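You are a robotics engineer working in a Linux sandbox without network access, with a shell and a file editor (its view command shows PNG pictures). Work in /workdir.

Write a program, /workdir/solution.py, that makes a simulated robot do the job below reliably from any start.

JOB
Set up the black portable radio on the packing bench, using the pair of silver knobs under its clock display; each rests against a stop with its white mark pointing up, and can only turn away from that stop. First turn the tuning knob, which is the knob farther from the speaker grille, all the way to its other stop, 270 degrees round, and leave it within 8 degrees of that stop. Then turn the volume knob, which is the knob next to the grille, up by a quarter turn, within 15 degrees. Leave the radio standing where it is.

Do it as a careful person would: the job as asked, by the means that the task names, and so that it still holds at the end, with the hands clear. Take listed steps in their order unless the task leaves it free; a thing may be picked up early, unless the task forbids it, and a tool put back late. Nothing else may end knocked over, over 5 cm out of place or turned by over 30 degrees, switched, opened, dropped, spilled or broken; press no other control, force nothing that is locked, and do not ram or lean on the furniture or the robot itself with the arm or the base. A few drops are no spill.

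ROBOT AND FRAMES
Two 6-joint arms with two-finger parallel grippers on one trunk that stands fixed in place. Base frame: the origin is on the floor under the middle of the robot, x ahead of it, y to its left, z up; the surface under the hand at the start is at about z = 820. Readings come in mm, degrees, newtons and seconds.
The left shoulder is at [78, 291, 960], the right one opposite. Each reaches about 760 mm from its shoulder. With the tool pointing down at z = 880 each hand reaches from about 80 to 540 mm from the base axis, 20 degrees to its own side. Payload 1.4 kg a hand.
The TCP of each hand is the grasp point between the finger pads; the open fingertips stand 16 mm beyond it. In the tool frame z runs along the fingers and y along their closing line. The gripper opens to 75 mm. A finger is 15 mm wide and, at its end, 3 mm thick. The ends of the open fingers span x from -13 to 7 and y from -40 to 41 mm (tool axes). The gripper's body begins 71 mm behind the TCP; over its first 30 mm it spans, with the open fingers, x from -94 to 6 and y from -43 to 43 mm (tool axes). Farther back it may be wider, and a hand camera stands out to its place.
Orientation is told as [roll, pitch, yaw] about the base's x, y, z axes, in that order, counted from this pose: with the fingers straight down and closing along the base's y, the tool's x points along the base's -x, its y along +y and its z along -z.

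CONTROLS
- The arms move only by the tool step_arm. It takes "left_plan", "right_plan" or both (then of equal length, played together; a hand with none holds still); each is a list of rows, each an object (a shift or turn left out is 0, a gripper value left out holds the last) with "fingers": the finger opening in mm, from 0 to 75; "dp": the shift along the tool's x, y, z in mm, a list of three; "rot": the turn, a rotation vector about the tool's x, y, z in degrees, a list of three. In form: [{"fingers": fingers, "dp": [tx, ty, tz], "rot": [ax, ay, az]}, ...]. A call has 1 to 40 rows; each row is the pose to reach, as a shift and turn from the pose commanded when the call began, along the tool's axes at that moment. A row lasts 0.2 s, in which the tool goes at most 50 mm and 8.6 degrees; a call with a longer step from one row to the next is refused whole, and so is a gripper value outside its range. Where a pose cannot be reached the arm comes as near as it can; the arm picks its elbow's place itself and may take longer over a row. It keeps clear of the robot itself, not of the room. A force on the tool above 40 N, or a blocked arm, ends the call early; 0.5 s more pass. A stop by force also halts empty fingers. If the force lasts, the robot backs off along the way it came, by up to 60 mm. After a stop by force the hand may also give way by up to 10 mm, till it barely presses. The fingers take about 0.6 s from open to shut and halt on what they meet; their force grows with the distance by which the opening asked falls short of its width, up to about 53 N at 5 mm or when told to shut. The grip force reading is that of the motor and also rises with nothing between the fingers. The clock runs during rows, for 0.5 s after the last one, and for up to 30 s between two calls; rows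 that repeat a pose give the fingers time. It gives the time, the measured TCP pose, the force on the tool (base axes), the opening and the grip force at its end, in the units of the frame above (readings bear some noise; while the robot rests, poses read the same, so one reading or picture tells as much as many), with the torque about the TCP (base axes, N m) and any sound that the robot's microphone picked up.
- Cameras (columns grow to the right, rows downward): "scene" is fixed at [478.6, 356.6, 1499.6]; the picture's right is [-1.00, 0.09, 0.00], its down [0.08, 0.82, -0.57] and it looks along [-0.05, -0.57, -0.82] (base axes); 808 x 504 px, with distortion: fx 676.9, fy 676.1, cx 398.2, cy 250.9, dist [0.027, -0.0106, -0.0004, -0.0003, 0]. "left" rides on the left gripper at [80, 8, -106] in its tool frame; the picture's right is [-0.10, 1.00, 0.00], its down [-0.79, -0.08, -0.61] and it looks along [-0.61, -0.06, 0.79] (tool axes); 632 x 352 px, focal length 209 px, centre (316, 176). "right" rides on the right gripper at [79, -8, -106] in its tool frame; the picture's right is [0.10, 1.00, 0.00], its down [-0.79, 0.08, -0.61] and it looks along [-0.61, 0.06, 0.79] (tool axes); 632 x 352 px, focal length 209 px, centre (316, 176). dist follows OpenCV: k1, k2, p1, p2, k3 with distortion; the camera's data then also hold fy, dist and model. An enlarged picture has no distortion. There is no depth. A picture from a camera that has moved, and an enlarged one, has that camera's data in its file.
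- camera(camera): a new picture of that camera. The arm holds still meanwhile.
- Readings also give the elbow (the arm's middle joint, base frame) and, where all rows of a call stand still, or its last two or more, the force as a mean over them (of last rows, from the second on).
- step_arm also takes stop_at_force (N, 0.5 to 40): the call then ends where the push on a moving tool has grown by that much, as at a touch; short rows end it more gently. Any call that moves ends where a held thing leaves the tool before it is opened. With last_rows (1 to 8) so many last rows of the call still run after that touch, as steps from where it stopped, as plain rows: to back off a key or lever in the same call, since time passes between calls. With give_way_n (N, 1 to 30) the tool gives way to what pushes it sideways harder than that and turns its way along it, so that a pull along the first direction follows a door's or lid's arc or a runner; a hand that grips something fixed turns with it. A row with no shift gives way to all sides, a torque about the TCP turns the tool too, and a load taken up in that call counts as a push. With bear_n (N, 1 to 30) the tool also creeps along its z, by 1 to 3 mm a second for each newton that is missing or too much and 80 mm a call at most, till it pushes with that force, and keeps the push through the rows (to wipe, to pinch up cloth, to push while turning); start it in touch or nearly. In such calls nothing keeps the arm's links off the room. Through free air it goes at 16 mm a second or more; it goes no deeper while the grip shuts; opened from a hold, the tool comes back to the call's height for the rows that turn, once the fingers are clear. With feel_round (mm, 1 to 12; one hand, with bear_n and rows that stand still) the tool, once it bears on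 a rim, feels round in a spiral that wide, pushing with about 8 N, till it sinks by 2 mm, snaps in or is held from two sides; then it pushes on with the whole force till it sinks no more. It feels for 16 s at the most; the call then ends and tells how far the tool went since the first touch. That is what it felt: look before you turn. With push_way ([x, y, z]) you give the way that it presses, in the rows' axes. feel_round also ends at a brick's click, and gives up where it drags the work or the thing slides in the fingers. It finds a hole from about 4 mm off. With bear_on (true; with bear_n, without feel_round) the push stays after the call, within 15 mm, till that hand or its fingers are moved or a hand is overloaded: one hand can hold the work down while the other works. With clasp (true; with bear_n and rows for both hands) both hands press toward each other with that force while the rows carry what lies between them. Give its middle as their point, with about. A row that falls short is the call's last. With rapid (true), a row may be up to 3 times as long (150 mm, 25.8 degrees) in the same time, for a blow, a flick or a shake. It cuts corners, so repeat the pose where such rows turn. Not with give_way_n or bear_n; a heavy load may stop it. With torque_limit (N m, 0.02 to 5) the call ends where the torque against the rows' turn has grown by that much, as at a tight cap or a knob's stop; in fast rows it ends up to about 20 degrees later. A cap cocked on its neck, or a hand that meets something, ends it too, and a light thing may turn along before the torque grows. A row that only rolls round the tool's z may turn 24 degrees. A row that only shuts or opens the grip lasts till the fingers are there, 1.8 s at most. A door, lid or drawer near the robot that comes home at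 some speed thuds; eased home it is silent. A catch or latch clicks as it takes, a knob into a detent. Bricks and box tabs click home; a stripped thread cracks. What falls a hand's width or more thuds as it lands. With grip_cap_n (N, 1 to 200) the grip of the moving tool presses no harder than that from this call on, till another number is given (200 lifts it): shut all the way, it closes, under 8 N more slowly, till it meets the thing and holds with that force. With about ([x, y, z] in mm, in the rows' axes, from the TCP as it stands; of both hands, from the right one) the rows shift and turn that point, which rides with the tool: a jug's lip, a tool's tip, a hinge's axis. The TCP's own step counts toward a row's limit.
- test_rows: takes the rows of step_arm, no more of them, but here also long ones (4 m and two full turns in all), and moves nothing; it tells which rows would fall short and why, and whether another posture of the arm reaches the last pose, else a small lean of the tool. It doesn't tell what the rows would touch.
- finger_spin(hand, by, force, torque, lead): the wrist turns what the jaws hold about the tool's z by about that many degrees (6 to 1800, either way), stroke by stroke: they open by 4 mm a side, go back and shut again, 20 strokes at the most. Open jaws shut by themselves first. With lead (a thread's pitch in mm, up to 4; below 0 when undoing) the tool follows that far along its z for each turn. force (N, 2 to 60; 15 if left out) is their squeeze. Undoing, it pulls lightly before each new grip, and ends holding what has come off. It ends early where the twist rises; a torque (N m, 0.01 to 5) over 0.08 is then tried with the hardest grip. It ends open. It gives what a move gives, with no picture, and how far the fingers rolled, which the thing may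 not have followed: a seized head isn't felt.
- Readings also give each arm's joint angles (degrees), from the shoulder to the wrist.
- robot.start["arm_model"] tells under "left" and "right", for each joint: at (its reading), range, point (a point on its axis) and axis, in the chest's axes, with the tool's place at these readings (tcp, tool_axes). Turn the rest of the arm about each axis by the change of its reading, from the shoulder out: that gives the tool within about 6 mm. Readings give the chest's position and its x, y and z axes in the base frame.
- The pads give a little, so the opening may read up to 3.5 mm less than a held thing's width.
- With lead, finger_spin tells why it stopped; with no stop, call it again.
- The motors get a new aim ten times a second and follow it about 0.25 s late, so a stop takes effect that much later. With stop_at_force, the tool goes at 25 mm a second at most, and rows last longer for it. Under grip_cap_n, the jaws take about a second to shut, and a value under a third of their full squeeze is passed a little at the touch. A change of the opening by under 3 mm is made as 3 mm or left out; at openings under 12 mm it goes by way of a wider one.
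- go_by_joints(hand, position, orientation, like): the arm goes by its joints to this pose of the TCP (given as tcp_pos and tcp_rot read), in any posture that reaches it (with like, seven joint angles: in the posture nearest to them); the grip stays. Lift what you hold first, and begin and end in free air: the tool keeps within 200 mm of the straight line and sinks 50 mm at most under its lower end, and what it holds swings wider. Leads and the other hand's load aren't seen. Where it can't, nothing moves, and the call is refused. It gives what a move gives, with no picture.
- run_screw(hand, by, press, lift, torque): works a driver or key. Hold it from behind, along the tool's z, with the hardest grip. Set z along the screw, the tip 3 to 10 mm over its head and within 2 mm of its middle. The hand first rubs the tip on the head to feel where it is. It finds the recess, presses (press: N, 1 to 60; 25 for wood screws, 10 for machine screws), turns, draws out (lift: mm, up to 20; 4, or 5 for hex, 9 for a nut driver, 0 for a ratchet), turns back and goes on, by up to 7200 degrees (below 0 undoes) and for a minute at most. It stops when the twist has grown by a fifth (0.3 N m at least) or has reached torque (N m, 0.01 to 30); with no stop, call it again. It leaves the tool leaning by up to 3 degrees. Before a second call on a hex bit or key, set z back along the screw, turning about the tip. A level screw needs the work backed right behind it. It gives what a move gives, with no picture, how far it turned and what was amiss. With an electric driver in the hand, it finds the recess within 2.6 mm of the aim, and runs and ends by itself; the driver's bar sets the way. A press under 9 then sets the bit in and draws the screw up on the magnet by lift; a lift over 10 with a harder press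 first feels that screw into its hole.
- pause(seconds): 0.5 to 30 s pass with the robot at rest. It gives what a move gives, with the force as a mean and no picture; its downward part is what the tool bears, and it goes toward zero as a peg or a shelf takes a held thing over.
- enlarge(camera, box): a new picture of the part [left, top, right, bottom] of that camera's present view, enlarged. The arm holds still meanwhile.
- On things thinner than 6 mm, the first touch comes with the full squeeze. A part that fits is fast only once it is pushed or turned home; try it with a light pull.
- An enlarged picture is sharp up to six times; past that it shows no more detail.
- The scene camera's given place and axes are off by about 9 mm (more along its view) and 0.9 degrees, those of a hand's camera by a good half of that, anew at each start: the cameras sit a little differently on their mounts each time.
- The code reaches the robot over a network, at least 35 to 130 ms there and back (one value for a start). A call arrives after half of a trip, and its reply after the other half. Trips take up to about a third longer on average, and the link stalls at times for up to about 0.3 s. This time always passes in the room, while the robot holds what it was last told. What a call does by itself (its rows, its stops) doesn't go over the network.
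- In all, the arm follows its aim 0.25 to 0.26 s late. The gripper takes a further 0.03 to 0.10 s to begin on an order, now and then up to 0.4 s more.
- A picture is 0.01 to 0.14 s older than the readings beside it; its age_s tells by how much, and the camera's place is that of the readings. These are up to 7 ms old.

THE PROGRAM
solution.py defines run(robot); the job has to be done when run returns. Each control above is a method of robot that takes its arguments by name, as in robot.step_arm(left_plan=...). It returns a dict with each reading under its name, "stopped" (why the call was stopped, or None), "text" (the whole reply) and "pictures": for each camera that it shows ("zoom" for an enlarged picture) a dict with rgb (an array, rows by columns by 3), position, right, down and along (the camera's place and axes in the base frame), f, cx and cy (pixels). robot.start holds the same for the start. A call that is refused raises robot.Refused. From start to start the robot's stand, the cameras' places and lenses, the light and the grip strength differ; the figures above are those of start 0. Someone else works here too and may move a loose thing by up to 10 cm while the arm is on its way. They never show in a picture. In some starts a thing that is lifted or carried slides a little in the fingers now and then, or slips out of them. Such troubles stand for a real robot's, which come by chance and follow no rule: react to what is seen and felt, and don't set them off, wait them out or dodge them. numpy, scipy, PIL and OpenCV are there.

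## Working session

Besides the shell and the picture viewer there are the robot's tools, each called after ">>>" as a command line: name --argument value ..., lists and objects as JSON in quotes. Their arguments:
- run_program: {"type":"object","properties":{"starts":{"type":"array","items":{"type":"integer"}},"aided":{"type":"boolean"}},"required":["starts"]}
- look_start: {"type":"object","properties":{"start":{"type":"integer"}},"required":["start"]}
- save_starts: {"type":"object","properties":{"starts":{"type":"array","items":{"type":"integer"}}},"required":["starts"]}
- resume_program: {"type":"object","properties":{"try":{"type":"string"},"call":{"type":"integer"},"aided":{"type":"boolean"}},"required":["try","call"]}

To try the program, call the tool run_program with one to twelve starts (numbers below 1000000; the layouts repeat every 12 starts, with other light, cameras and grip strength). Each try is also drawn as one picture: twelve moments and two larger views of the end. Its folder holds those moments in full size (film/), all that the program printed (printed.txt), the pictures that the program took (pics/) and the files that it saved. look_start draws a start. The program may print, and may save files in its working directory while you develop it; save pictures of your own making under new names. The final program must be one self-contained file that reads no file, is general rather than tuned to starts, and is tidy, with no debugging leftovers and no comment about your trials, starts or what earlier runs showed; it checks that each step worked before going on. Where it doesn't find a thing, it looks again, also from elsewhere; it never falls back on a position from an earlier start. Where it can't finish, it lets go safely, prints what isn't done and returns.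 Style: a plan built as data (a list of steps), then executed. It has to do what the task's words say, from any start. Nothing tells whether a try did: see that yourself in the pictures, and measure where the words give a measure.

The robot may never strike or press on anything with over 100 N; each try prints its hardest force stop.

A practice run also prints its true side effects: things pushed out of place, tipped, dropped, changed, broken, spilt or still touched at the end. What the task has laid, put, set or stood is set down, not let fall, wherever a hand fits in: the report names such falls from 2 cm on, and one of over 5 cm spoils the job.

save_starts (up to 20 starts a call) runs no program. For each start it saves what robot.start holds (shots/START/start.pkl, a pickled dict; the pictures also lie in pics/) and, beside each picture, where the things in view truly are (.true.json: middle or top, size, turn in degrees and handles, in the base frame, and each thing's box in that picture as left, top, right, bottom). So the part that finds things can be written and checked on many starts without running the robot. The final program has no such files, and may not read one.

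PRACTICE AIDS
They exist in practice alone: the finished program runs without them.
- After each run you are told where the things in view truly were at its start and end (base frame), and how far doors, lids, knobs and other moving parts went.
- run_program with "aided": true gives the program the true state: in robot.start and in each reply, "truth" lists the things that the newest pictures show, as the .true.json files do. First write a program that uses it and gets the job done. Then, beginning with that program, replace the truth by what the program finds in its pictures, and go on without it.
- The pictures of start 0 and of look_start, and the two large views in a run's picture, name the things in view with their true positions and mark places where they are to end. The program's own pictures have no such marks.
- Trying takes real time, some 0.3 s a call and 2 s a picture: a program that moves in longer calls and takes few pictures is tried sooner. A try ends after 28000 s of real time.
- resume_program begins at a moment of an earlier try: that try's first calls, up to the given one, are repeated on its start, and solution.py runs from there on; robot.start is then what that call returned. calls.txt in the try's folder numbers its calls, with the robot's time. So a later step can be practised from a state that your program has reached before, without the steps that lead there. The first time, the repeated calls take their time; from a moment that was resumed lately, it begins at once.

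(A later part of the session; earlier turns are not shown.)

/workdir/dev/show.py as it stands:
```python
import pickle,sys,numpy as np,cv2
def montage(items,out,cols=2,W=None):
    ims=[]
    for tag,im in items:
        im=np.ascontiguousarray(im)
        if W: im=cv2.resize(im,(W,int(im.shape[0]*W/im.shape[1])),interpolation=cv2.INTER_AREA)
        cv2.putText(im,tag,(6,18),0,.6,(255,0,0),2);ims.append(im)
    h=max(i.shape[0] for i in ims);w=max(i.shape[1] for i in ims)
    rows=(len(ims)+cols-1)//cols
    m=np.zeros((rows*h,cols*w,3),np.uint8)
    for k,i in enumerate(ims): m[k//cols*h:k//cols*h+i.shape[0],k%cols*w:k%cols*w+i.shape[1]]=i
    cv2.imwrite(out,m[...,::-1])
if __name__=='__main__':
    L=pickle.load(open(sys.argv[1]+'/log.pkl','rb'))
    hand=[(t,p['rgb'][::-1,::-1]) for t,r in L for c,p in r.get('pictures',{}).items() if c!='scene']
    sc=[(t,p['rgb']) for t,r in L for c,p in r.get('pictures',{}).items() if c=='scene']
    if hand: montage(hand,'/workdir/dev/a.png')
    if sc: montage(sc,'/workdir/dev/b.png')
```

```bash
cd /workdir; ls; ls dev runs; cat dev/main.py
```

```text
dev
pics
runs
shots
solution.py
start0
dev:
a.png
b.png
data.py
e1.py
e2.py
e3.py
fits.pkl
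kin.py
lib0.py
m0.png
m1.png
main.py
mont.py
pics.py
replay.py
show.py
t1.py
t2.py
t3.py
vis.py
wrap.py

runs:
002_start1
003_start0
003_start10
003_start15
003_start2
003_start3
003_start4
003_start5
003_start8
004_start1
005_start1
005_start6
005_start8
006_start1
006_start6
006_start8
"""Set the radio's tuning and volume knobs.

The hand camera finds the radio's front and steers the fingertips onto a knob. The knobs sit low over the bench, so
the hand leans down on them and swings round the knob's axis, stroke by stroke, until the white mark stands right.

Lengths are in mm and angles in degrees. The radio's frame has its origin on the case behind the tuning knob, x into
the case, y toward the grille and z up, so a positive roll about x is clockwise as seen from the front.
"""
import cv2
import numpy as np
from scipy.ndimage import gaussian_filter1d, map_coordinates
from scipy.optimize import least_squares
from scipy.spatial.transform import Rotation

# The radio's front. Rectangles are (y from, y to, z from, z to).
KNOB_Y = {"volume": 46.8, "tuning": 0.0}
KNOB_RADIUS, KNOB_LENGTH, KNOB_RIM = 13.15, 16.0, 14.5
KNOB_HEIGHT = 56.0
GRILLE = (79.0, 211.0, -27.5, 81.4)
CLOCK = (0.0, 47.0, 52.0, 66.0)

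# The hand, in its tool frame. A finger's y is counted outward from its pad.
TOOL_DOWN = np.diag([-1.0, 1.0, -1.0])
FINGERTIP = (6.0, 1.5, 16.0)
LEADING_CORNER = np.array([-2.0, 0.0, 16.0])
FINGER_HULL = [(7.5, -1, 17), (7.5, 3.5, 17), (-3, -1, 17), (-45, -1, -25), (7.5, 26, -42), (7.5, -1, -60), (-90, -1, -60)]
PALM_HULL = [(x, y, z) for x in (10, -94) for y in (-70, 70) for z in (-52, -100)]

# How a knob is worked. A gap is the room between the fingertips and the case.
LEAN = 28.0
GRIP_GAP, CLEAR_GAP, FAR_GAP = 3.0, 30.0, 65.0
WIDE_OPEN, AROUND_KNOB = 75.0, 41.0
SQUEEZE = 15.0
TWIST_LIMIT = 0.3
# The fingers widen upward, so the hand rolls mostly away from the neighbouring knob.
ROLL_RANGE = {"tuning": (-10.0, 48.0), "volume": (-38.0, 10.0)}

# Where the TCP stands to search (y counted toward the hand's own side), and how far the hand is yawed there.
SEARCH_POSES = [((255, 20, 990), 0), ((255, 110, 990), 0), ((255, -40, 990), -20), ((245, 60, 960), 20)]
PARKED = (290, 330, 1010)


class Trouble(Exception):
    """A step could not be done."""


class RadioLost(Trouble):
    """The radio is not where it was last seen."""


# ---------------------------------------------------------------- geometry

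def turn(axes, degrees):
    return Rotation.from_euler(axes, degrees, degrees=True).as_matrix()


def leaning(lean, yaw=0.0):
    """Tool axes with the fingers pointing ahead and `lean` below the level."""
    return turn("yz", [lean - 90, yaw]) @ TOOL_DOWN


class Pose:
    def __init__(self, at=(0, 0, 0), axes=np.eye(3)):
        self.at, self.axes = np.array(at, float), np.array(axes, float)

    @staticmethod
    def of(change):
        """The pose given by a shift and a rotation vector, six numbers in all."""
        return Pose(change[:3], Rotation.from_rotvec(change[3:], degrees=True).as_matrix())

    def change_to(self, other):
        spin = Rotation.from_matrix(self.axes.T @ other.axes).as_rotvec(degrees=True)
        return np.concatenate([self.local(other.at), spin])

    def apply(self, points):
        return np.asarray(points, float) @ self.axes.T + self.at

    def local(self, points):
        return (np.asarray(points, float) - self.at) @ self.axes

    def shifted(self, shift):
        return Pose(self.at + shift, self.axes)

    def __mul__(self, other):
        return Pose(self.apply(other.at), self.axes @ other.axes)


def hand_at_knob(frame, roll, gap):
    """The tool pose whose fingertips flank the knob's axis, rolled round it and `gap` short of the case."""
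    return frame * Pose(axes=turn("x", roll)) * Pose([-gap, 0, -3], leaning(LEAN)) * Pose(-LEADING_CORNER)


# ---------------------------------------------------------------- seeing

class View:
    """A hand camera's picture, with the pixels that the gripper hides masked out."""

    def __init__(self, picture, camera, hand, opening):
        self.rgb = picture["rgb"].astype(np.float32)
        self.grey = self.rgb.mean(axis=2)
        self.focal = picture["f"]
        self.centre = np.array([picture["cx"], picture["cy"]]) - 0.5
        self.camera, self.hand, self.opening = camera, hand, opening
        self.clear = np.zeros(self.grey.shape, np.uint8)
        self.clear[3:-3, 3:-3] = 1
        fingers = [[(x, side * (opening / 2 + y), z) for x, y, z in FINGER_HULL] for side in (-1, 1)]
        for part in fingers + [PALM_HULL]:
            cv2.fillConvexPoly(self.clear, cv2.convexHull(self.project(hand.apply(part)).astype(np.int32)), 0)

    def project(self, points):
        seen = self.camera.local(points)
        return seen[..., :2] / np.maximum(seen[..., 2:], 1.0) * self.focal + self.centre

    def sample(self, pixels, image=None, order=1):
        return map_coordinates(self.grey if image is None else image, [pixels[..., 1], pixels[..., 0]], order=order)

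    def shows(self, pixels):
        return self.sample(pixels, self.clear, order=0) > 0


def front_template(step):
    """Points on the radio's front in rows and columns, and how light the front is at each."""
    y, z = np.meshgrid(np.arange(220, -24, -step), np.arange(90, -37, -step))
    shade = np.zeros(y.shape, np.float32)
    for (y0, y1, z0, z1), lightness in ((GRILLE, 0.8), (CLOCK, 1.0)):
        shade[(y > y0) & (y < y1) & (z > z0) & (z < z1)] = lightness
    for knob_y in KNOB_Y.values():
        shade[np.hypot(y - knob_y, z) < KNOB_RADIUS] = 1.2
    return np.stack([0 * y, y, z], axis=-1), cv2.GaussianBlur(shade, (0, 0), 1.0)


def radio_candidates(view, count=5, step=3.0):
    """The poses at which the template matches best, out of a sweep over distance, yaw and roll."""
    points, template = front_template(step)
    shade = np.log(cv2.GaussianBlur(view.grey, (0, 0), 0.8) + 10)
    y, z = np.meshgrid(np.arange(450, -350, -step), np.arange(1030, 780, -step))
    sheet = np.stack([0 * y, y, z - view.camera.at[2]], axis=-1)
    found = []
    for yaw in range(-30, 31, 10):
        for roll in (-7, -3.5, 0, 3.5, 7):
            frame = Pose(view.camera.at, turn("xz", [roll, yaw]))
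            for distance in np.geomspace(150, 520, 32):
                pixels = view.project(frame.apply(sheet + [distance, 0, 0])).astype(np.float32)
                flat = cv2.remap(shade, pixels, None, cv2.INTER_LINEAR, borderMode=cv2.BORDER_REPLICATE)
                _, score, _, (col, row) = cv2.minMaxLoc(cv2.matchTemplate(flat, template, cv2.TM_CCOEFF_NORMED))
                found.append((score, frame * Pose(sheet[row, col] + [distance, 0, 0] - points[0, 0])))
    found.sort(key=lambda item: -item[0])
    return [pose for _, pose in found[:count]]


def outline(eye):
    """Points on the knobs' rims and the grille's border, their outward normals, and the part each belongs to."""
    edges = []
    for knob, knob_y in KNOB_Y.items():
        for angle in np.radians(np.arange(0, 360, 7.5)):
            out = np.array([0, np.cos(angle), np.sin(angle)])
            point = np.array([-KNOB_RIM, knob_y, 0]) + KNOB_RADIUS * out
            if (eye - point) @ out < 0.08 * np.linalg.norm(eye - point):
                edges.append((point, out, knob))
    y0, y1, z0, z1 = GRILLE
    for share in np.linspace(0.06, 0.94, 24):
        y, z = y0 + share * (y1 - y0), z0 + share * (z1 - z0)
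        for point, out in (((y0, z), (-1, 0)), ((y1, z), (1, 0)), ((y, z0), (0, -1)), ((y, z1), (0, 1))):
            edges.append(((-1, *point), (0, *out), "grille"))
    return [np.array(column) for column in zip(*edges)]


class Edges:
    """For each outline point in sight, the pixel within `reach` mm where the picture steps from light to dark."""

    def __init__(self, view, radio, reach):
        points, normals, parts = outline(radio.local(view.camera.at))
        pitch = 0.1 if reach < 3 else 0.25
        steps = np.arange(-reach - 2, reach + 2.01, pitch)
        spread = np.where(parts == "grille", 1.0, 0.25)[:, None, None] * np.linspace(-2, 2, 5)[:, None]
        lines = points[:, None] + np.cross([1, 0, 0], normals)[:, None] * spread
        pixels = view.project(radio.apply(lines[:, :, None] + normals[:, None, None] * steps[:, None]))
        blur = max(0.6 * np.linalg.norm(radio.at - view.camera.at) / view.focal, reach / 8) / pitch
        profile = view.sample(pixels).mean(axis=1)
        drop = -gaussian_filter1d(profile, blur, order=1) * blur
        beyond = np.minimum(np.arange(len(steps)) + int(3 * blur), len(steps) - 1)
        clear = view.shows(pixels[:, 2])
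        usable = clear & clear[:, beyond] & (np.abs(steps) <= reach)
        merit = np.where(usable, drop / (gaussian_filter1d(profile, blur)[:, beyond] + 8), 0)
        each, best = np.arange(len(points)), merit.argmax(axis=1)
        in_sight = usable[:, len(steps) // 2]
        good = in_sight & (merit[each, best] > 0.04) & usable[each, best - 1] & usable[each, best + 1]
        tangent = (pixels[each, 4, best] - pixels[each, 0, best])[good]
        self.view, self.points, self.parts, self.sought = view, points[good], parts[good], parts[in_sight]
        self.pixels = pixels[each, 2, best][good]
        self.across = tangent[:, ::-1] * [1, -1] / np.linalg.norm(tangent, axis=1, keepdims=True).clip(1e-6)

    def misses(self, radio):
        return ((self.view.project(radio.apply(self.points)) - self.pixels) * self.across).sum(axis=1)


def fit_radio(views, guess, reaches, firmness):
    """Move the outline onto the edges in the pictures. `firmness` holds the pose's turn to that of the guess."""
    change = np.zeros(6)
    prior = np.array([0.02] * 3 + [firmness] * 3)
    for reach in reaches:
        edges = [Edges(view, guess * Pose.of(change), reach) for view in views]
        scale = max(0.5, reach / 4)

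        def cost(trial):
            misses = np.concatenate([found.misses(guess * Pose.of(trial)) for found in edges])
            return np.concatenate([np.sign(misses) * scale * np.sqrt(np.log1p((misses / scale) ** 2)), trial * prior])

        change = least_squares(cost, change).x
    return guess * Pose.of(change)


def edge_share(view, radio, part):
    """How much of a part's outline is found where the pose puts it, or 0 where too little of it is in sight."""
    found = Edges(view, radio, 1.5)
    millimetres = np.abs(found.misses(radio)) * np.linalg.norm(radio.at - view.camera.at) / view.focal
    sought = np.sum(found.sought == part)
    return np.sum((found.parts == part) & (millimetres < 0.9)) / sought if sought >= 16 else 0.0


def likeness(view, radio):
    """The correlation of the template with the part of the front that is in sight."""
    points, template = front_template(2.0)
    points[template > 1.05, 0] = -KNOB_RIM
    pixels = view.project(radio.apply(points))
    seen = view.shows(pixels)
    if seen.sum() < 200 or np.ptp(template[seen]) == 0:
        return 0.0
    return np.corrcoef(template[seen], np.log(view.sample(pixels)[seen] + 10))[0, 1]


def read_mark(view, frame):
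    """The white mark's angle, clockwise from up, or None where it does not stand out from the metal."""
    angles = np.arange(0, 360, 0.5)
    sine, cosine = np.sin(np.radians(angles))[:, None, None], np.cos(np.radians(angles))[:, None, None]
    along, aside = np.linspace(6.0, 10.8, 13)[:, None], np.array([-2.1, -1.7, -0.5, 0.0, 0.5, 1.7, 2.1])
    y, z = -along * sine - aside * cosine, along * cosine - aside * sine
    pixels = view.project(frame.apply(np.stack([np.full(y.shape, -KNOB_LENGTH), y, z], axis=-1)))
    smooth = cv2.GaussianBlur(view.rgb, (0, 0), 0.2 * view.focal / np.linalg.norm(frame.at - view.camera.at))
    colour = np.stack([view.sample(pixels, smooth[..., channel]) for channel in range(3)], axis=-1)
    left, middle, right = colour[:, :, :2].mean(2), colour[:, :, 2:5].mean(2), colour[:, :, 5:].mean(2)
    stripe = np.sqrt(np.maximum(((middle - left) * (middle - right)).sum(axis=-1), 0))
    score = np.where(view.shows(pixels).all(axis=(1, 2)), stripe.mean(axis=1), 0)
    off = (angles - angles[score.argmax()] + 180) % 360 - 180
    if score.max() < 2.5 * score[np.abs(off) > 25].max() + 1:
        return None
    weight = np.maximum(score - 0.5 * score.max(), 0) * (np.abs(off) <= 25)
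    return (angles[score.argmax()] + np.average(off, weights=weight)) % 360


def find_fingertip(view, side, step=0.1):
    """The pixel of one fingertip, seen dark against the bench, or None."""
    x, y = np.meshgrid(np.arange(18, -24, -step), np.arange(-16, 16, step), indexing="ij")
    sheet = np.stack([x + FINGERTIP[0], y + side * (view.opening / 2 + FINGERTIP[1]), 0 * x + FINGERTIP[2]], axis=-1)
    pixels = view.project(view.hand.apply(sheet))
    red = view.sample(pixels, cv2.GaussianBlur(view.rgb[..., 0], (0, 0), 0.8))
    finger, bench = np.percentile(red, 3), np.median(red[:int(6 / step)])
    count, labels, boxes, _ = cv2.connectedComponentsWithStats((red < (finger + bench) / 2).astype(np.uint8))
    if count < 2 or bench < 1.5 * finger:
        return None
    shape = labels == 1 + boxes[1:, cv2.CC_STAT_AREA].argmax()
    end = np.flatnonzero(shape.any(axis=1))[0]
    widths = shape.sum(axis=1)[end:] * step
    if end == 0 or len(widths) < 8 / step or not 2.5 < widths[int(5 / step)] < 9:
        return None
    column = np.nonzero(shape[end:end + int(1 / step)])[1].mean()
    return pixels[end, int(round(column))]


def camera_shift(view):
    """The shift along the tool's axes that puts the camera where both fingertips are seen from, or None."""
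    pixels = [find_fingertip(view, side) for side in (-1, 1)]
    if any(pixel is None for pixel in pixels):
        return None
    tips = np.array([(FINGERTIP[0], side * (view.opening / 2 + FINGERTIP[1]), FINGERTIP[2]) for side in (-1, 1)])
    fit = least_squares(lambda shift: (view.project(view.hand.apply(tips - shift)) - pixels).ravel(), np.zeros(3))
    plausible = np.linalg.norm(fit.x) < 18 and np.abs(fit.fun).max() < 0.01 * view.focal
    return fit.x if plausible else None


# ---------------------------------------------------------------- moving

class Hand:
    """One arm with its camera. `aim` is the pose last commanded; `trim` makes up for the soft joints' sag."""

    def __init__(self, robot, side):
        self.robot, self.side = robot, side
        self.outward = 1 if side == "left" else -1
        self.reading = robot.start
        self.aim = self.pose
        self.trim = np.zeros(3)
        self.camera_shift = np.zeros(3)
        self.calibrated = False

    @property
    def pose(self):
        axes = turn("xyz", self.reading[self.side + "_tcp_rot"]) @ TOOL_DOWN
        return Pose(self.reading[self.side + "_tcp_pos"], axes)

    @property
    def opening(self):
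        return self.reading[self.side + "_width"]

    def command(self, aims, fingers=None, **options):
        """Run one row for each aim; returns why the rows ended early, or None."""
        changes = [self.aim.change_to(aim) for aim in aims]
        rows = [{"dp": change[:3].tolist(), "rot": change[3:].tolist()} for change in changes]
        if fingers is not None:
            rows = [dict(row, fingers=fingers) for row in rows]
        self.reading = self.robot.step_arm(**{self.side + "_plan": rows}, **options)
        ended = self.reading["stopped"] or ("out of reach" if "out of reach" in self.reading["text"] else None)
        self.aim = self.pose.shifted(self.trim) if ended else aims[-1]
        return ended

    def follow(self, path, fingers=None, **options):
        return self.command([pose.shifted(self.trim) for pose in path + path[-1:]], fingers, **options)

    def travel(self, path, fingers=None):
        ended = self.follow(path, fingers)
        if ended:
            raise Trouble(f"the {self.side} hand did not get where it was sent ({ended})")

    def move(self, goal, fingers=None, mm=30.0, degrees=6.0):
        """Go straight to a pose through free air, in rows of at most that length."""
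        start = self.aim.shifted(-self.trim)
        change = start.change_to(goal)
        count = int(min(38, max(np.linalg.norm(change[:3]) / mm, np.linalg.norm(change[3:]) / degrees))) + 1
        self.travel([start * Pose.of(change * (row + 1) / count) for row in range(count)], fingers)

    def settle(self, goal, within):
        """Go to a pose slowly and trim the aim until the readings agree; returns the miss that is left."""
        for _ in range(4):
            self.move(goal, mm=7.0, degrees=3.0)
            miss = goal.at - self.pose.at
            note("  miss", miss, "trim", self.trim)
            if np.linalg.norm(miss) < within:
                break
            self.trim = np.clip(self.trim + 0.7 * miss, -9, 9)
        return np.linalg.norm(miss)

    def set_fingers(self, opening, **options):
        self.command([self.aim] * 2, opening, **options)

    def look(self, box=None):
        if box is None:
            picture = self.robot.camera(camera=self.side)["pictures"][self.side]
        else:
            picture = self.robot.enlarge(camera=self.side, box=box)["pictures"]["zoom"]
        axes = Rotation.from_matrix(np.array([picture[name] for name in ("right", "down", "along")]).T).as_matrix()
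        camera = Pose(picture["position"] + self.pose.axes @ self.camera_shift, axes)
        return View(picture, camera, self.pose, self.opening)

    def look_closely(self, wide, point, span):
        """An enlarged picture round a point of the wide view, `span` mm high."""
        height, width = wide.grey.shape
        half = min(span / 2 * wide.focal / np.linalg.norm(point - wide.camera.at), height / 2 - 1)
        half = np.array([half * width / height, half])
        middle = np.clip(wide.project(point), half, [width, height] - half)
        return self.look([int(edge) for edge in (*(middle - half), *(middle + half))])


# ---------------------------------------------------------------- the job

class Job:
    def __init__(self, robot):
        self.hands = {side: Hand(robot, side) for side in ("left", "right")}
        self.hand = self.hands["right"]
        self.radio = None
        self.direction = {knob: 1 for knob in KNOB_Y}

    def park(self, hand):
        hand.move(Pose(np.multiply(PARKED, [1, hand.outward, 1]), TOOL_DOWN), WIDE_OPEN)

    def make_room(self):
        self.park(self.hands["left"])
        self.hand.move(Pose([250, -80, 1010], TOOL_DOWN))

    def find_radio(self):
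        for place, yaw in SEARCH_POSES:
            outward = self.hand.outward
            self.hand.move(Pose(np.multiply(place, [1, outward, 1]), leaning(22, yaw * outward)), WIDE_OPEN)
            view = self.hand.look()
            for guess in radio_candidates(view):
                radio = fit_radio([view], guess, (10, 6, 3, 1.5), 0.05)
                if likeness(view, radio) > 0.6 and all(edge_share(view, radio, p) > 0.6 for p in (*KNOB_Y, "grille")):
                    self.radio = radio
                    return
        raise Trouble("the radio was not found")

    def calibrate_camera(self):
        for back, aside, lean in ((135, 20, 78), (135, -60, 72), (120, -130, 65)):
            self.hand.move(self.radio * Pose([-back, aside, 60], leaning(lean)), WIDE_OPEN)
            shift = camera_shift(self.hand.look([226, 112, 406, 212]))
            if shift is not None:
                self.hand.camera_shift += shift
                note("shift", shift)
                return
        raise Trouble("the fingertips were not seen")

    def frame(self, knob):
        return self.radio * Pose([0, KNOB_Y[knob], 0])

    def observe(self, knob):
        """Look again and update the radio's pose; returns the angle of the knob's mark, or None."""
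        wide = self.hand.look()
        for offset in ((0, 0), (8, 0), (-8, 0), (0, 8), (0, -8)):
            radio = fit_radio([wide], self.radio * Pose([0, *offset]), (9, 5, 3, 1.5), 1.0)
            if edge_share(wide, radio, knob) > 0.4 and likeness(wide, radio) > 0.5:
                break
        else:
            raise RadioLost("the radio went out of sight")
        close = self.hand.look_closely(wide, radio.apply([-KNOB_RIM, KNOB_Y[knob], 0]), 48)
        self.radio = fit_radio([wide, close], radio, (2, 1), 2.0)
        mark = read_mark(close, self.frame(knob))
        note("track", knob, self.radio.at, Rotation.from_matrix(self.radio.axes).as_euler("xyz", degrees=True),
             np.array([edge_share(wide, radio, knob), edge_share(close, self.radio, knob), edge_share(wide, self.radio, "grille"), likeness(wide, radio)]), "mark", mark)
        return mark

    def inspect(self, knob):
        """Read a knob's mark from above, where the metal mirrors the bench and the white shows best."""
        self.hand.move(self.frame(knob) * Pose([-105, 0, 62], leaning(48)), WIDE_OPEN)
        return self.observe(knob)

    def arc(self, knob, start, end, gap, step, drift=np.zeros(3)):
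        """Poses round the knob's axis, `step` degrees apart at most, that take up `drift` on the way."""
        shares = np.linspace(0, 1, int(abs(end - start) / step) + 2)[1:]
        return [hand_at_knob(self.frame(knob), start + (end - start) * share, gap).shifted(drift * share)
                for share in shares]

    def stroke(self, knob, start, end):
        """From a look at the end roll: swing back, grip, turn to the end roll, let go and draw back."""
        hand = self.hand
        at_end = self.frame(knob).at
        hand.travel(self.arc(knob, end, start, CLEAR_GAP, 6))
        self.observe(knob)
        drift = at_end - self.frame(knob).at
        note("drift", drift)
        hand.settle(hand_at_knob(self.frame(knob), start, CLEAR_GAP - 6), 2.5)
        hand.settle(hand_at_knob(self.frame(knob), start, GRIP_GAP), 1.8)
        hand.set_fingers(0, grip_cap_n=SQUEEZE)
        hand.follow(self.arc(knob, start, end, GRIP_GAP, 3, drift), torque_limit=TWIST_LIMIT)
        hand.set_fingers(AROUND_KNOB)
        hand.move(hand.pose.shifted(self.radio.axes[:, 0] * (GRIP_GAP - CLEAR_GAP)), mm=10.0)
        return self.observe(knob)

    def set_knob(self, knob, goal):
        angle = self.inspect(knob)
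        low, high = ROLL_RANGE[knob]
        count = int(np.ceil(goal / (high - low)))
        start, end = (low + high - goal / count) / 2, (low + high + goal / count) / 2
        self.hand.move(hand_at_knob(self.frame(knob), end, FAR_GAP), AROUND_KNOB)
        self.observe(knob)
        self.hand.move(hand_at_knob(self.frame(knob), end, CLEAR_GAP), mm=12.0)
        self.observe(knob)
        for _ in range(count):
            self.stroke(knob, start, end)
        self.hand.move(hand_at_knob(self.frame(knob), end, FAR_GAP))
        note("final", knob, self.inspect(knob))


def run(robot):
    job = Job(robot)
    job.make_room()
    job.find_radio()
    job.calibrate_camera()
    job.set_knob("tuning", 289)
    job.set_knob("volume", 90)
```

```bash
cd /workdir; cat dev/wrap.py; cat dev/replay.py; cat dev/pics.py; cat dev/e3.py
```

```text
# ---- practice wrapper
import pickle as _pk, traceback as _tb
np.set_printoptions(precision=1, suppress=True, linewidth=190)
_LOG = []
_TXT = []
def note(*a):
    _TXT.append(" ".join(f"{x:.1f}" if isinstance(x, float) else str(x) for x in a))
class _Spy:
    def __init__(s, robot):
        s._r = robot; s.start = robot.start; s.Refused = robot.Refused
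        _LOG.append(("start", {}, robot.start))
    def __getattr__(s, name):
        f = getattr(s._r, name)
        def call(**kw):
            r = f(**kw); _LOG.append((name, kw, r))
            t = {x["name"]: x for x in r.get("truth", []) or []}
            tr = ""
            if "radio" in t:
                tr = f" || {t['radio']['centre']} {t['radio']['yaw']} {t['radio'].get('tilt')} " + " ".join(str(t[k]['now']) for k in ("radio tuning knob", "radio volume knob") if k in t)
            if name == "step_arm":
                h = "left" if "left_plan" in kw else "right"
                opt = {k: v for k, v in kw.items() if not k.endswith("_plan")}
                extra = [l for l in r["text"].split("\n") if not l.startswith(("left_", "right_", "time", "chest")) and "joints allow" not in l]
                note(f"#{len(_LOG)-1} t{r['time']} {h[0]} n{len(kw[h+'_plan'])}", opt or "", "p", r[h+"_tcp_pos"], "F", r[h+"_force"], "T", r[h+"_ft_torque"], "w", r[h+"_width"], r[h+"_grip_force"], r["stopped"] or "", extra or "", tr)
            elif name == "camera" and tr: note(f"#{len(_LOG)-1} cam", tr)
            return r
        return call
_run = run
def run(robot):
    try:
        _run(_Spy(robot))
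    except Exception:
        note(_tb.format_exc()); print(_tb.format_exc()[-600:])
    finally:
        _pk.dump(_LOG, open("log.pkl", "wb")); open("notes.txt", "w").write("\n".join(_TXT) + "\n")
import sys,pickle,numpy as np,cv2
sys.path.insert(0,'/workdir/dev')
from show import montage
import main
from main import *
np.set_printoptions(precision=2,suppress=True,linewidth=170)
def log(run): return pickle.load(open(f'/workdir/runs/{run}/log.pkl','rb'))
def view(L,i,shift=np.zeros(3)):
    n,kw,r=L[i];side=kw['camera'];last=[x[2] for x in L[:i] if side+'_tcp_pos' in x[2]][-1]
    p=list(r['pictures'].values())[0]
    hand=Pose(last[side+'_tcp_pos'],turn('xyz',last[side+'_tcp_rot'])@TOOL_DOWN)
    axes=Rotation.from_matrix(np.array([p[n] for n in("right","down","along")]).T).as_matrix()
    return View(p,Pose(p['position']+hand.axes@shift,axes),hand,last[side+'_width'])
def draw(v,radio=None,reach=1.5,z=1,crop=None):
    im=v.rgb.copy();im[v.clear==0]=im[v.clear==0]*.8+[0,0,40]
    im=cv2.resize(im.clip(0,255).astype('u1'),None,fx=z,fy=z,interpolation=cv2.INTER_CUBIC)
    if radio is not None:
        for q in v.project(radio.apply(outline(radio.local(v.camera.at))[0])): cv2.circle(im,tuple(np.round((q+.5)*z-.5).astype(int).tolist()),1,(0,255,0),-1)
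        for q in Edges(v,radio,reach).pixels: cv2.circle(im,tuple(np.round((q+.5)*z-.5).astype(int).tolist()),1,(255,0,0),-1)
    if crop: im=im[crop[1]*z:crop[3]*z,crop[0]*z:crop[2]*z]
    return im[::-1,::-1]
def eul(R): return Rotation.from_matrix(R).as_euler('xyz',degrees=True)
import sys,pickle,numpy as np
sys.path.insert(0,'/workdir/dev')
from show import montage
L=pickle.load(open(sys.argv[1]+'/log.pkl','rb'))
a,b=(int(sys.argv[2]),int(sys.argv[3])) if len(sys.argv)>3 else (1,999)
it=[(f'{i}',p['rgb'][::-1,::-1] if c!='scene' else p['rgb']) for i,(n,kw,r) in enumerate(L) if a<=i<=b for c,p in (r.get('pictures') or {}).items()]
montage(it[:24],'/workdir/dev/a.png',4,W=420)

def run(robot):
    job = Job(robot)
    job.make_room(); job.find_radio(); job.calibrate_camera()
    h=job.hand;k="tuning"
    job.inspect(k)
    h.move(hand_at_knob(job.frame(k),20,FAR_GAP),AROUND_KNOB)
    for roll in (20,-10):
        h.move(hand_at_knob(job.frame(k),roll,CLEAR_GAP),mm=10); job.observe(k)
        h.settle(hand_at_knob(job.frame(k),roll,24),2.5);h.settle(hand_at_knob(job.frame(k),roll,9),1.8)
        g=[]
        for gap in (7.5,6,4.5,3,1.5,0,-1.5,-3):
            h.move(hand_at_knob(job.frame(k),roll,gap))
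            g.append(job.frame(k).local(h.pose.apply(LEADING_CORNER)))
        note("GAP",roll,-np.array(g)[:,0],np.array(g)[:,2])
        h.move(hand_at_knob(job.frame(k),roll,CLEAR_GAP),mm=10)
```

```bash
cd /workdir; sed -i 's/^GRIP_GAP, CLEAR_GAP, FAR_GAP = 3.0, 30.0, 65.0/GRIP_GAP, CLEAR_GAP, FAR_GAP = 6.5, 31.0, 65.0/' dev/main.py; cat dev/main.py dev/wrap.py > solution.py
```

```text
(no output)
```

>>> run_program --starts '[1,2]' --aided true

```text
start 1: the program ran to its end; ended at 159 s after 121 calls; force stops 0; side effects: none; picture: runs/007_start1/film.png
truly, at the start (base frame, mm): radio tuning knob middle [401.0, -49.0, 876.0], turned to 0.0 degrees (shut 0.0, open 270.0); radio volume knob middle [401.0, -2.0, 876.0], turned to 0.0 degrees (shut 0.0, open 270.0); radio middle [452.0, 50.0, 916.0], turned -90.0 degrees; tagging gun middle [422.0, -420.0, 835.0], turned -70.0 degrees; tagging gun trigger middle [380.0, -416.0, 835.0], slid to -0.0 (shut 0.0, open 14.0); belt buckle middle [620.0, -70.0, 824.0], turned -55.0 degrees; belt buckle middle [620.0, 50.0, 824.0], turned -69.0 degrees; belt buckle middle [620.0, -10.0, 824.0], turned -62.0 degrees; belt pack middle [620.0, 310.0, 831.0], turned -85.0 degrees; belt buckle middle [680.0, -70.0, 824.0], turned -76.0 degrees; belt buckle middle [680.0, 50.0, 824.0], turned -90.0 degrees; belt buckle middle [680.0, -10.0, 824.0], turned -83.0 degrees
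truly, at the end (base frame, mm): radio tuning knob middle [401.0, -49.0, 876.0], turned to 269.8 degrees (shut 0.0, open 270.0); radio volume knob middle [401.0, -2.0, 876.0], turned to 90.6 degrees (shut 0.0, open 270.0); radio middle [452.0, 50.0, 916.0], turned -90.0 degrees; belt buckle middle [620.0, -10.0, 824.0], turned -62.0 degrees; belt buckle middle [620.0, 50.0, 824.0], turned -69.0 degrees; belt buckle middle [620.0, -70.0, 824.0], turned -55.0 degrees; belt pack middle [620.0, 310.0, 831.0], turned -85.0 degrees; belt buckle middle [680.0, -10.0, 824.0], turned -83.0 degrees; belt buckle middle [680.0, 50.0, 824.0], turned -90.0 degrees; belt buckle middle [680.0, -70.0, 824.0], turned -76.0 degrees; belt pack middle [620.0, 490.0, 831.0], turned -94.0 degrees; tagging gun middle [422.0, -420.0, 835.0], turned -70.0 degrees; tagging gun trigger middle [380.0, -416.0, 835.0], slid to -0.0 (shut 0.0, open 14.0)
truly, parts that move: radio tuning knob turns from 0 (shut) to 270 (open) degrees: 0 at the start, 0 to 269.8 on the way, 269.8 at the end; radio volume knob turns from 0 (shut) to 270 (open) degrees: 0 at the start, 0 to 90.6 on the way, 90.6 at the end; tagging gun trigger slides from 0 (shut) to 14 (open) mm: -0 at the start, -0 to -0 on the way, -0 at the end

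start 2: the program ran to its end; ended at 13 s after 8 calls; force stops 0; side effects: none; picture: runs/007_start2/film.png
truly, at the start (base frame, mm): radio tuning knob middle [501.0, -49.0, 876.0], turned to 0.0 degrees (shut 0.0, open 270.0); radio volume knob middle [501.0, -2.0, 876.0], turned to 0.0 degrees (shut 0.0, open 270.0); radio middle [552.0, 50.0, 916.0], turned -90.0 degrees; tagging gun trigger middle [481.0, -416.0, 835.0], slid to -0.0 (shut 0.0, open 14.0); tagging gun middle [523.0, -420.0, 835.0], turned -70.0 degrees
truly, at the end (base frame, mm): radio tuning knob middle [501.0, -49.0, 876.0], turned to 0.0 degrees (shut 0.0, open 270.0); radio volume knob middle [501.0, -2.0, 876.0], turned to 0.0 degrees (shut 0.0, open 270.0); radio middle [552.0, 50.0, 916.0], turned -90.0 degrees; tagging gun middle [523.0, -420.0, 835.0], turned -70.0 degrees; tagging gun trigger middle [481.0, -416.0, 835.0], slid to -0.0 (shut 0.0, open 14.0); belt buckle middle [780.0, -70.0, 824.0], turned -76.0 degrees; belt buckle middle [780.0, -10.0, 824.0], turned -83.0 degrees; belt buckle middle [780.0, 50.0, 824.0], turned -90.0 degrees
truly, parts that move: radio tuning knob turns from 0 (shut) to 270 (open) degrees: 0 at the start, 0 to 0 on the way, 0 at the end; radio volume knob turns from 0 (shut) to 270 (open) degrees: 0 at the start, 0 to 0 on the way, 0 at the end; tagging gun trigger slides from 0 (shut) to 14 (open) mm: -0 at the start, -0 to -0 on the way, -0 at the end
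Traceback (most recent call last):
  File "solution.py", line 500, in run
    _run(_Spy(robot))
    ~~~~^^^^^^^^^^^^^
  File "solution.py", line 466, in run
    job.set_knob("tuning", 289)
    ~~~~~~~~~~~~^^^^^^^^^^^^^^^
  File "solution.py", line 447, in set_knob
    angle = self.inspect(knob)
  File "solution.py", line 422, in inspect
    return self.observe(knob)
           ~~~~~~~~~~~~^^^^^^
  File "solution.py", line 411, in observe
    raise RadioLost("the radio went out of sight")
<run_path>.RadioLost: the radio went out of sight
```

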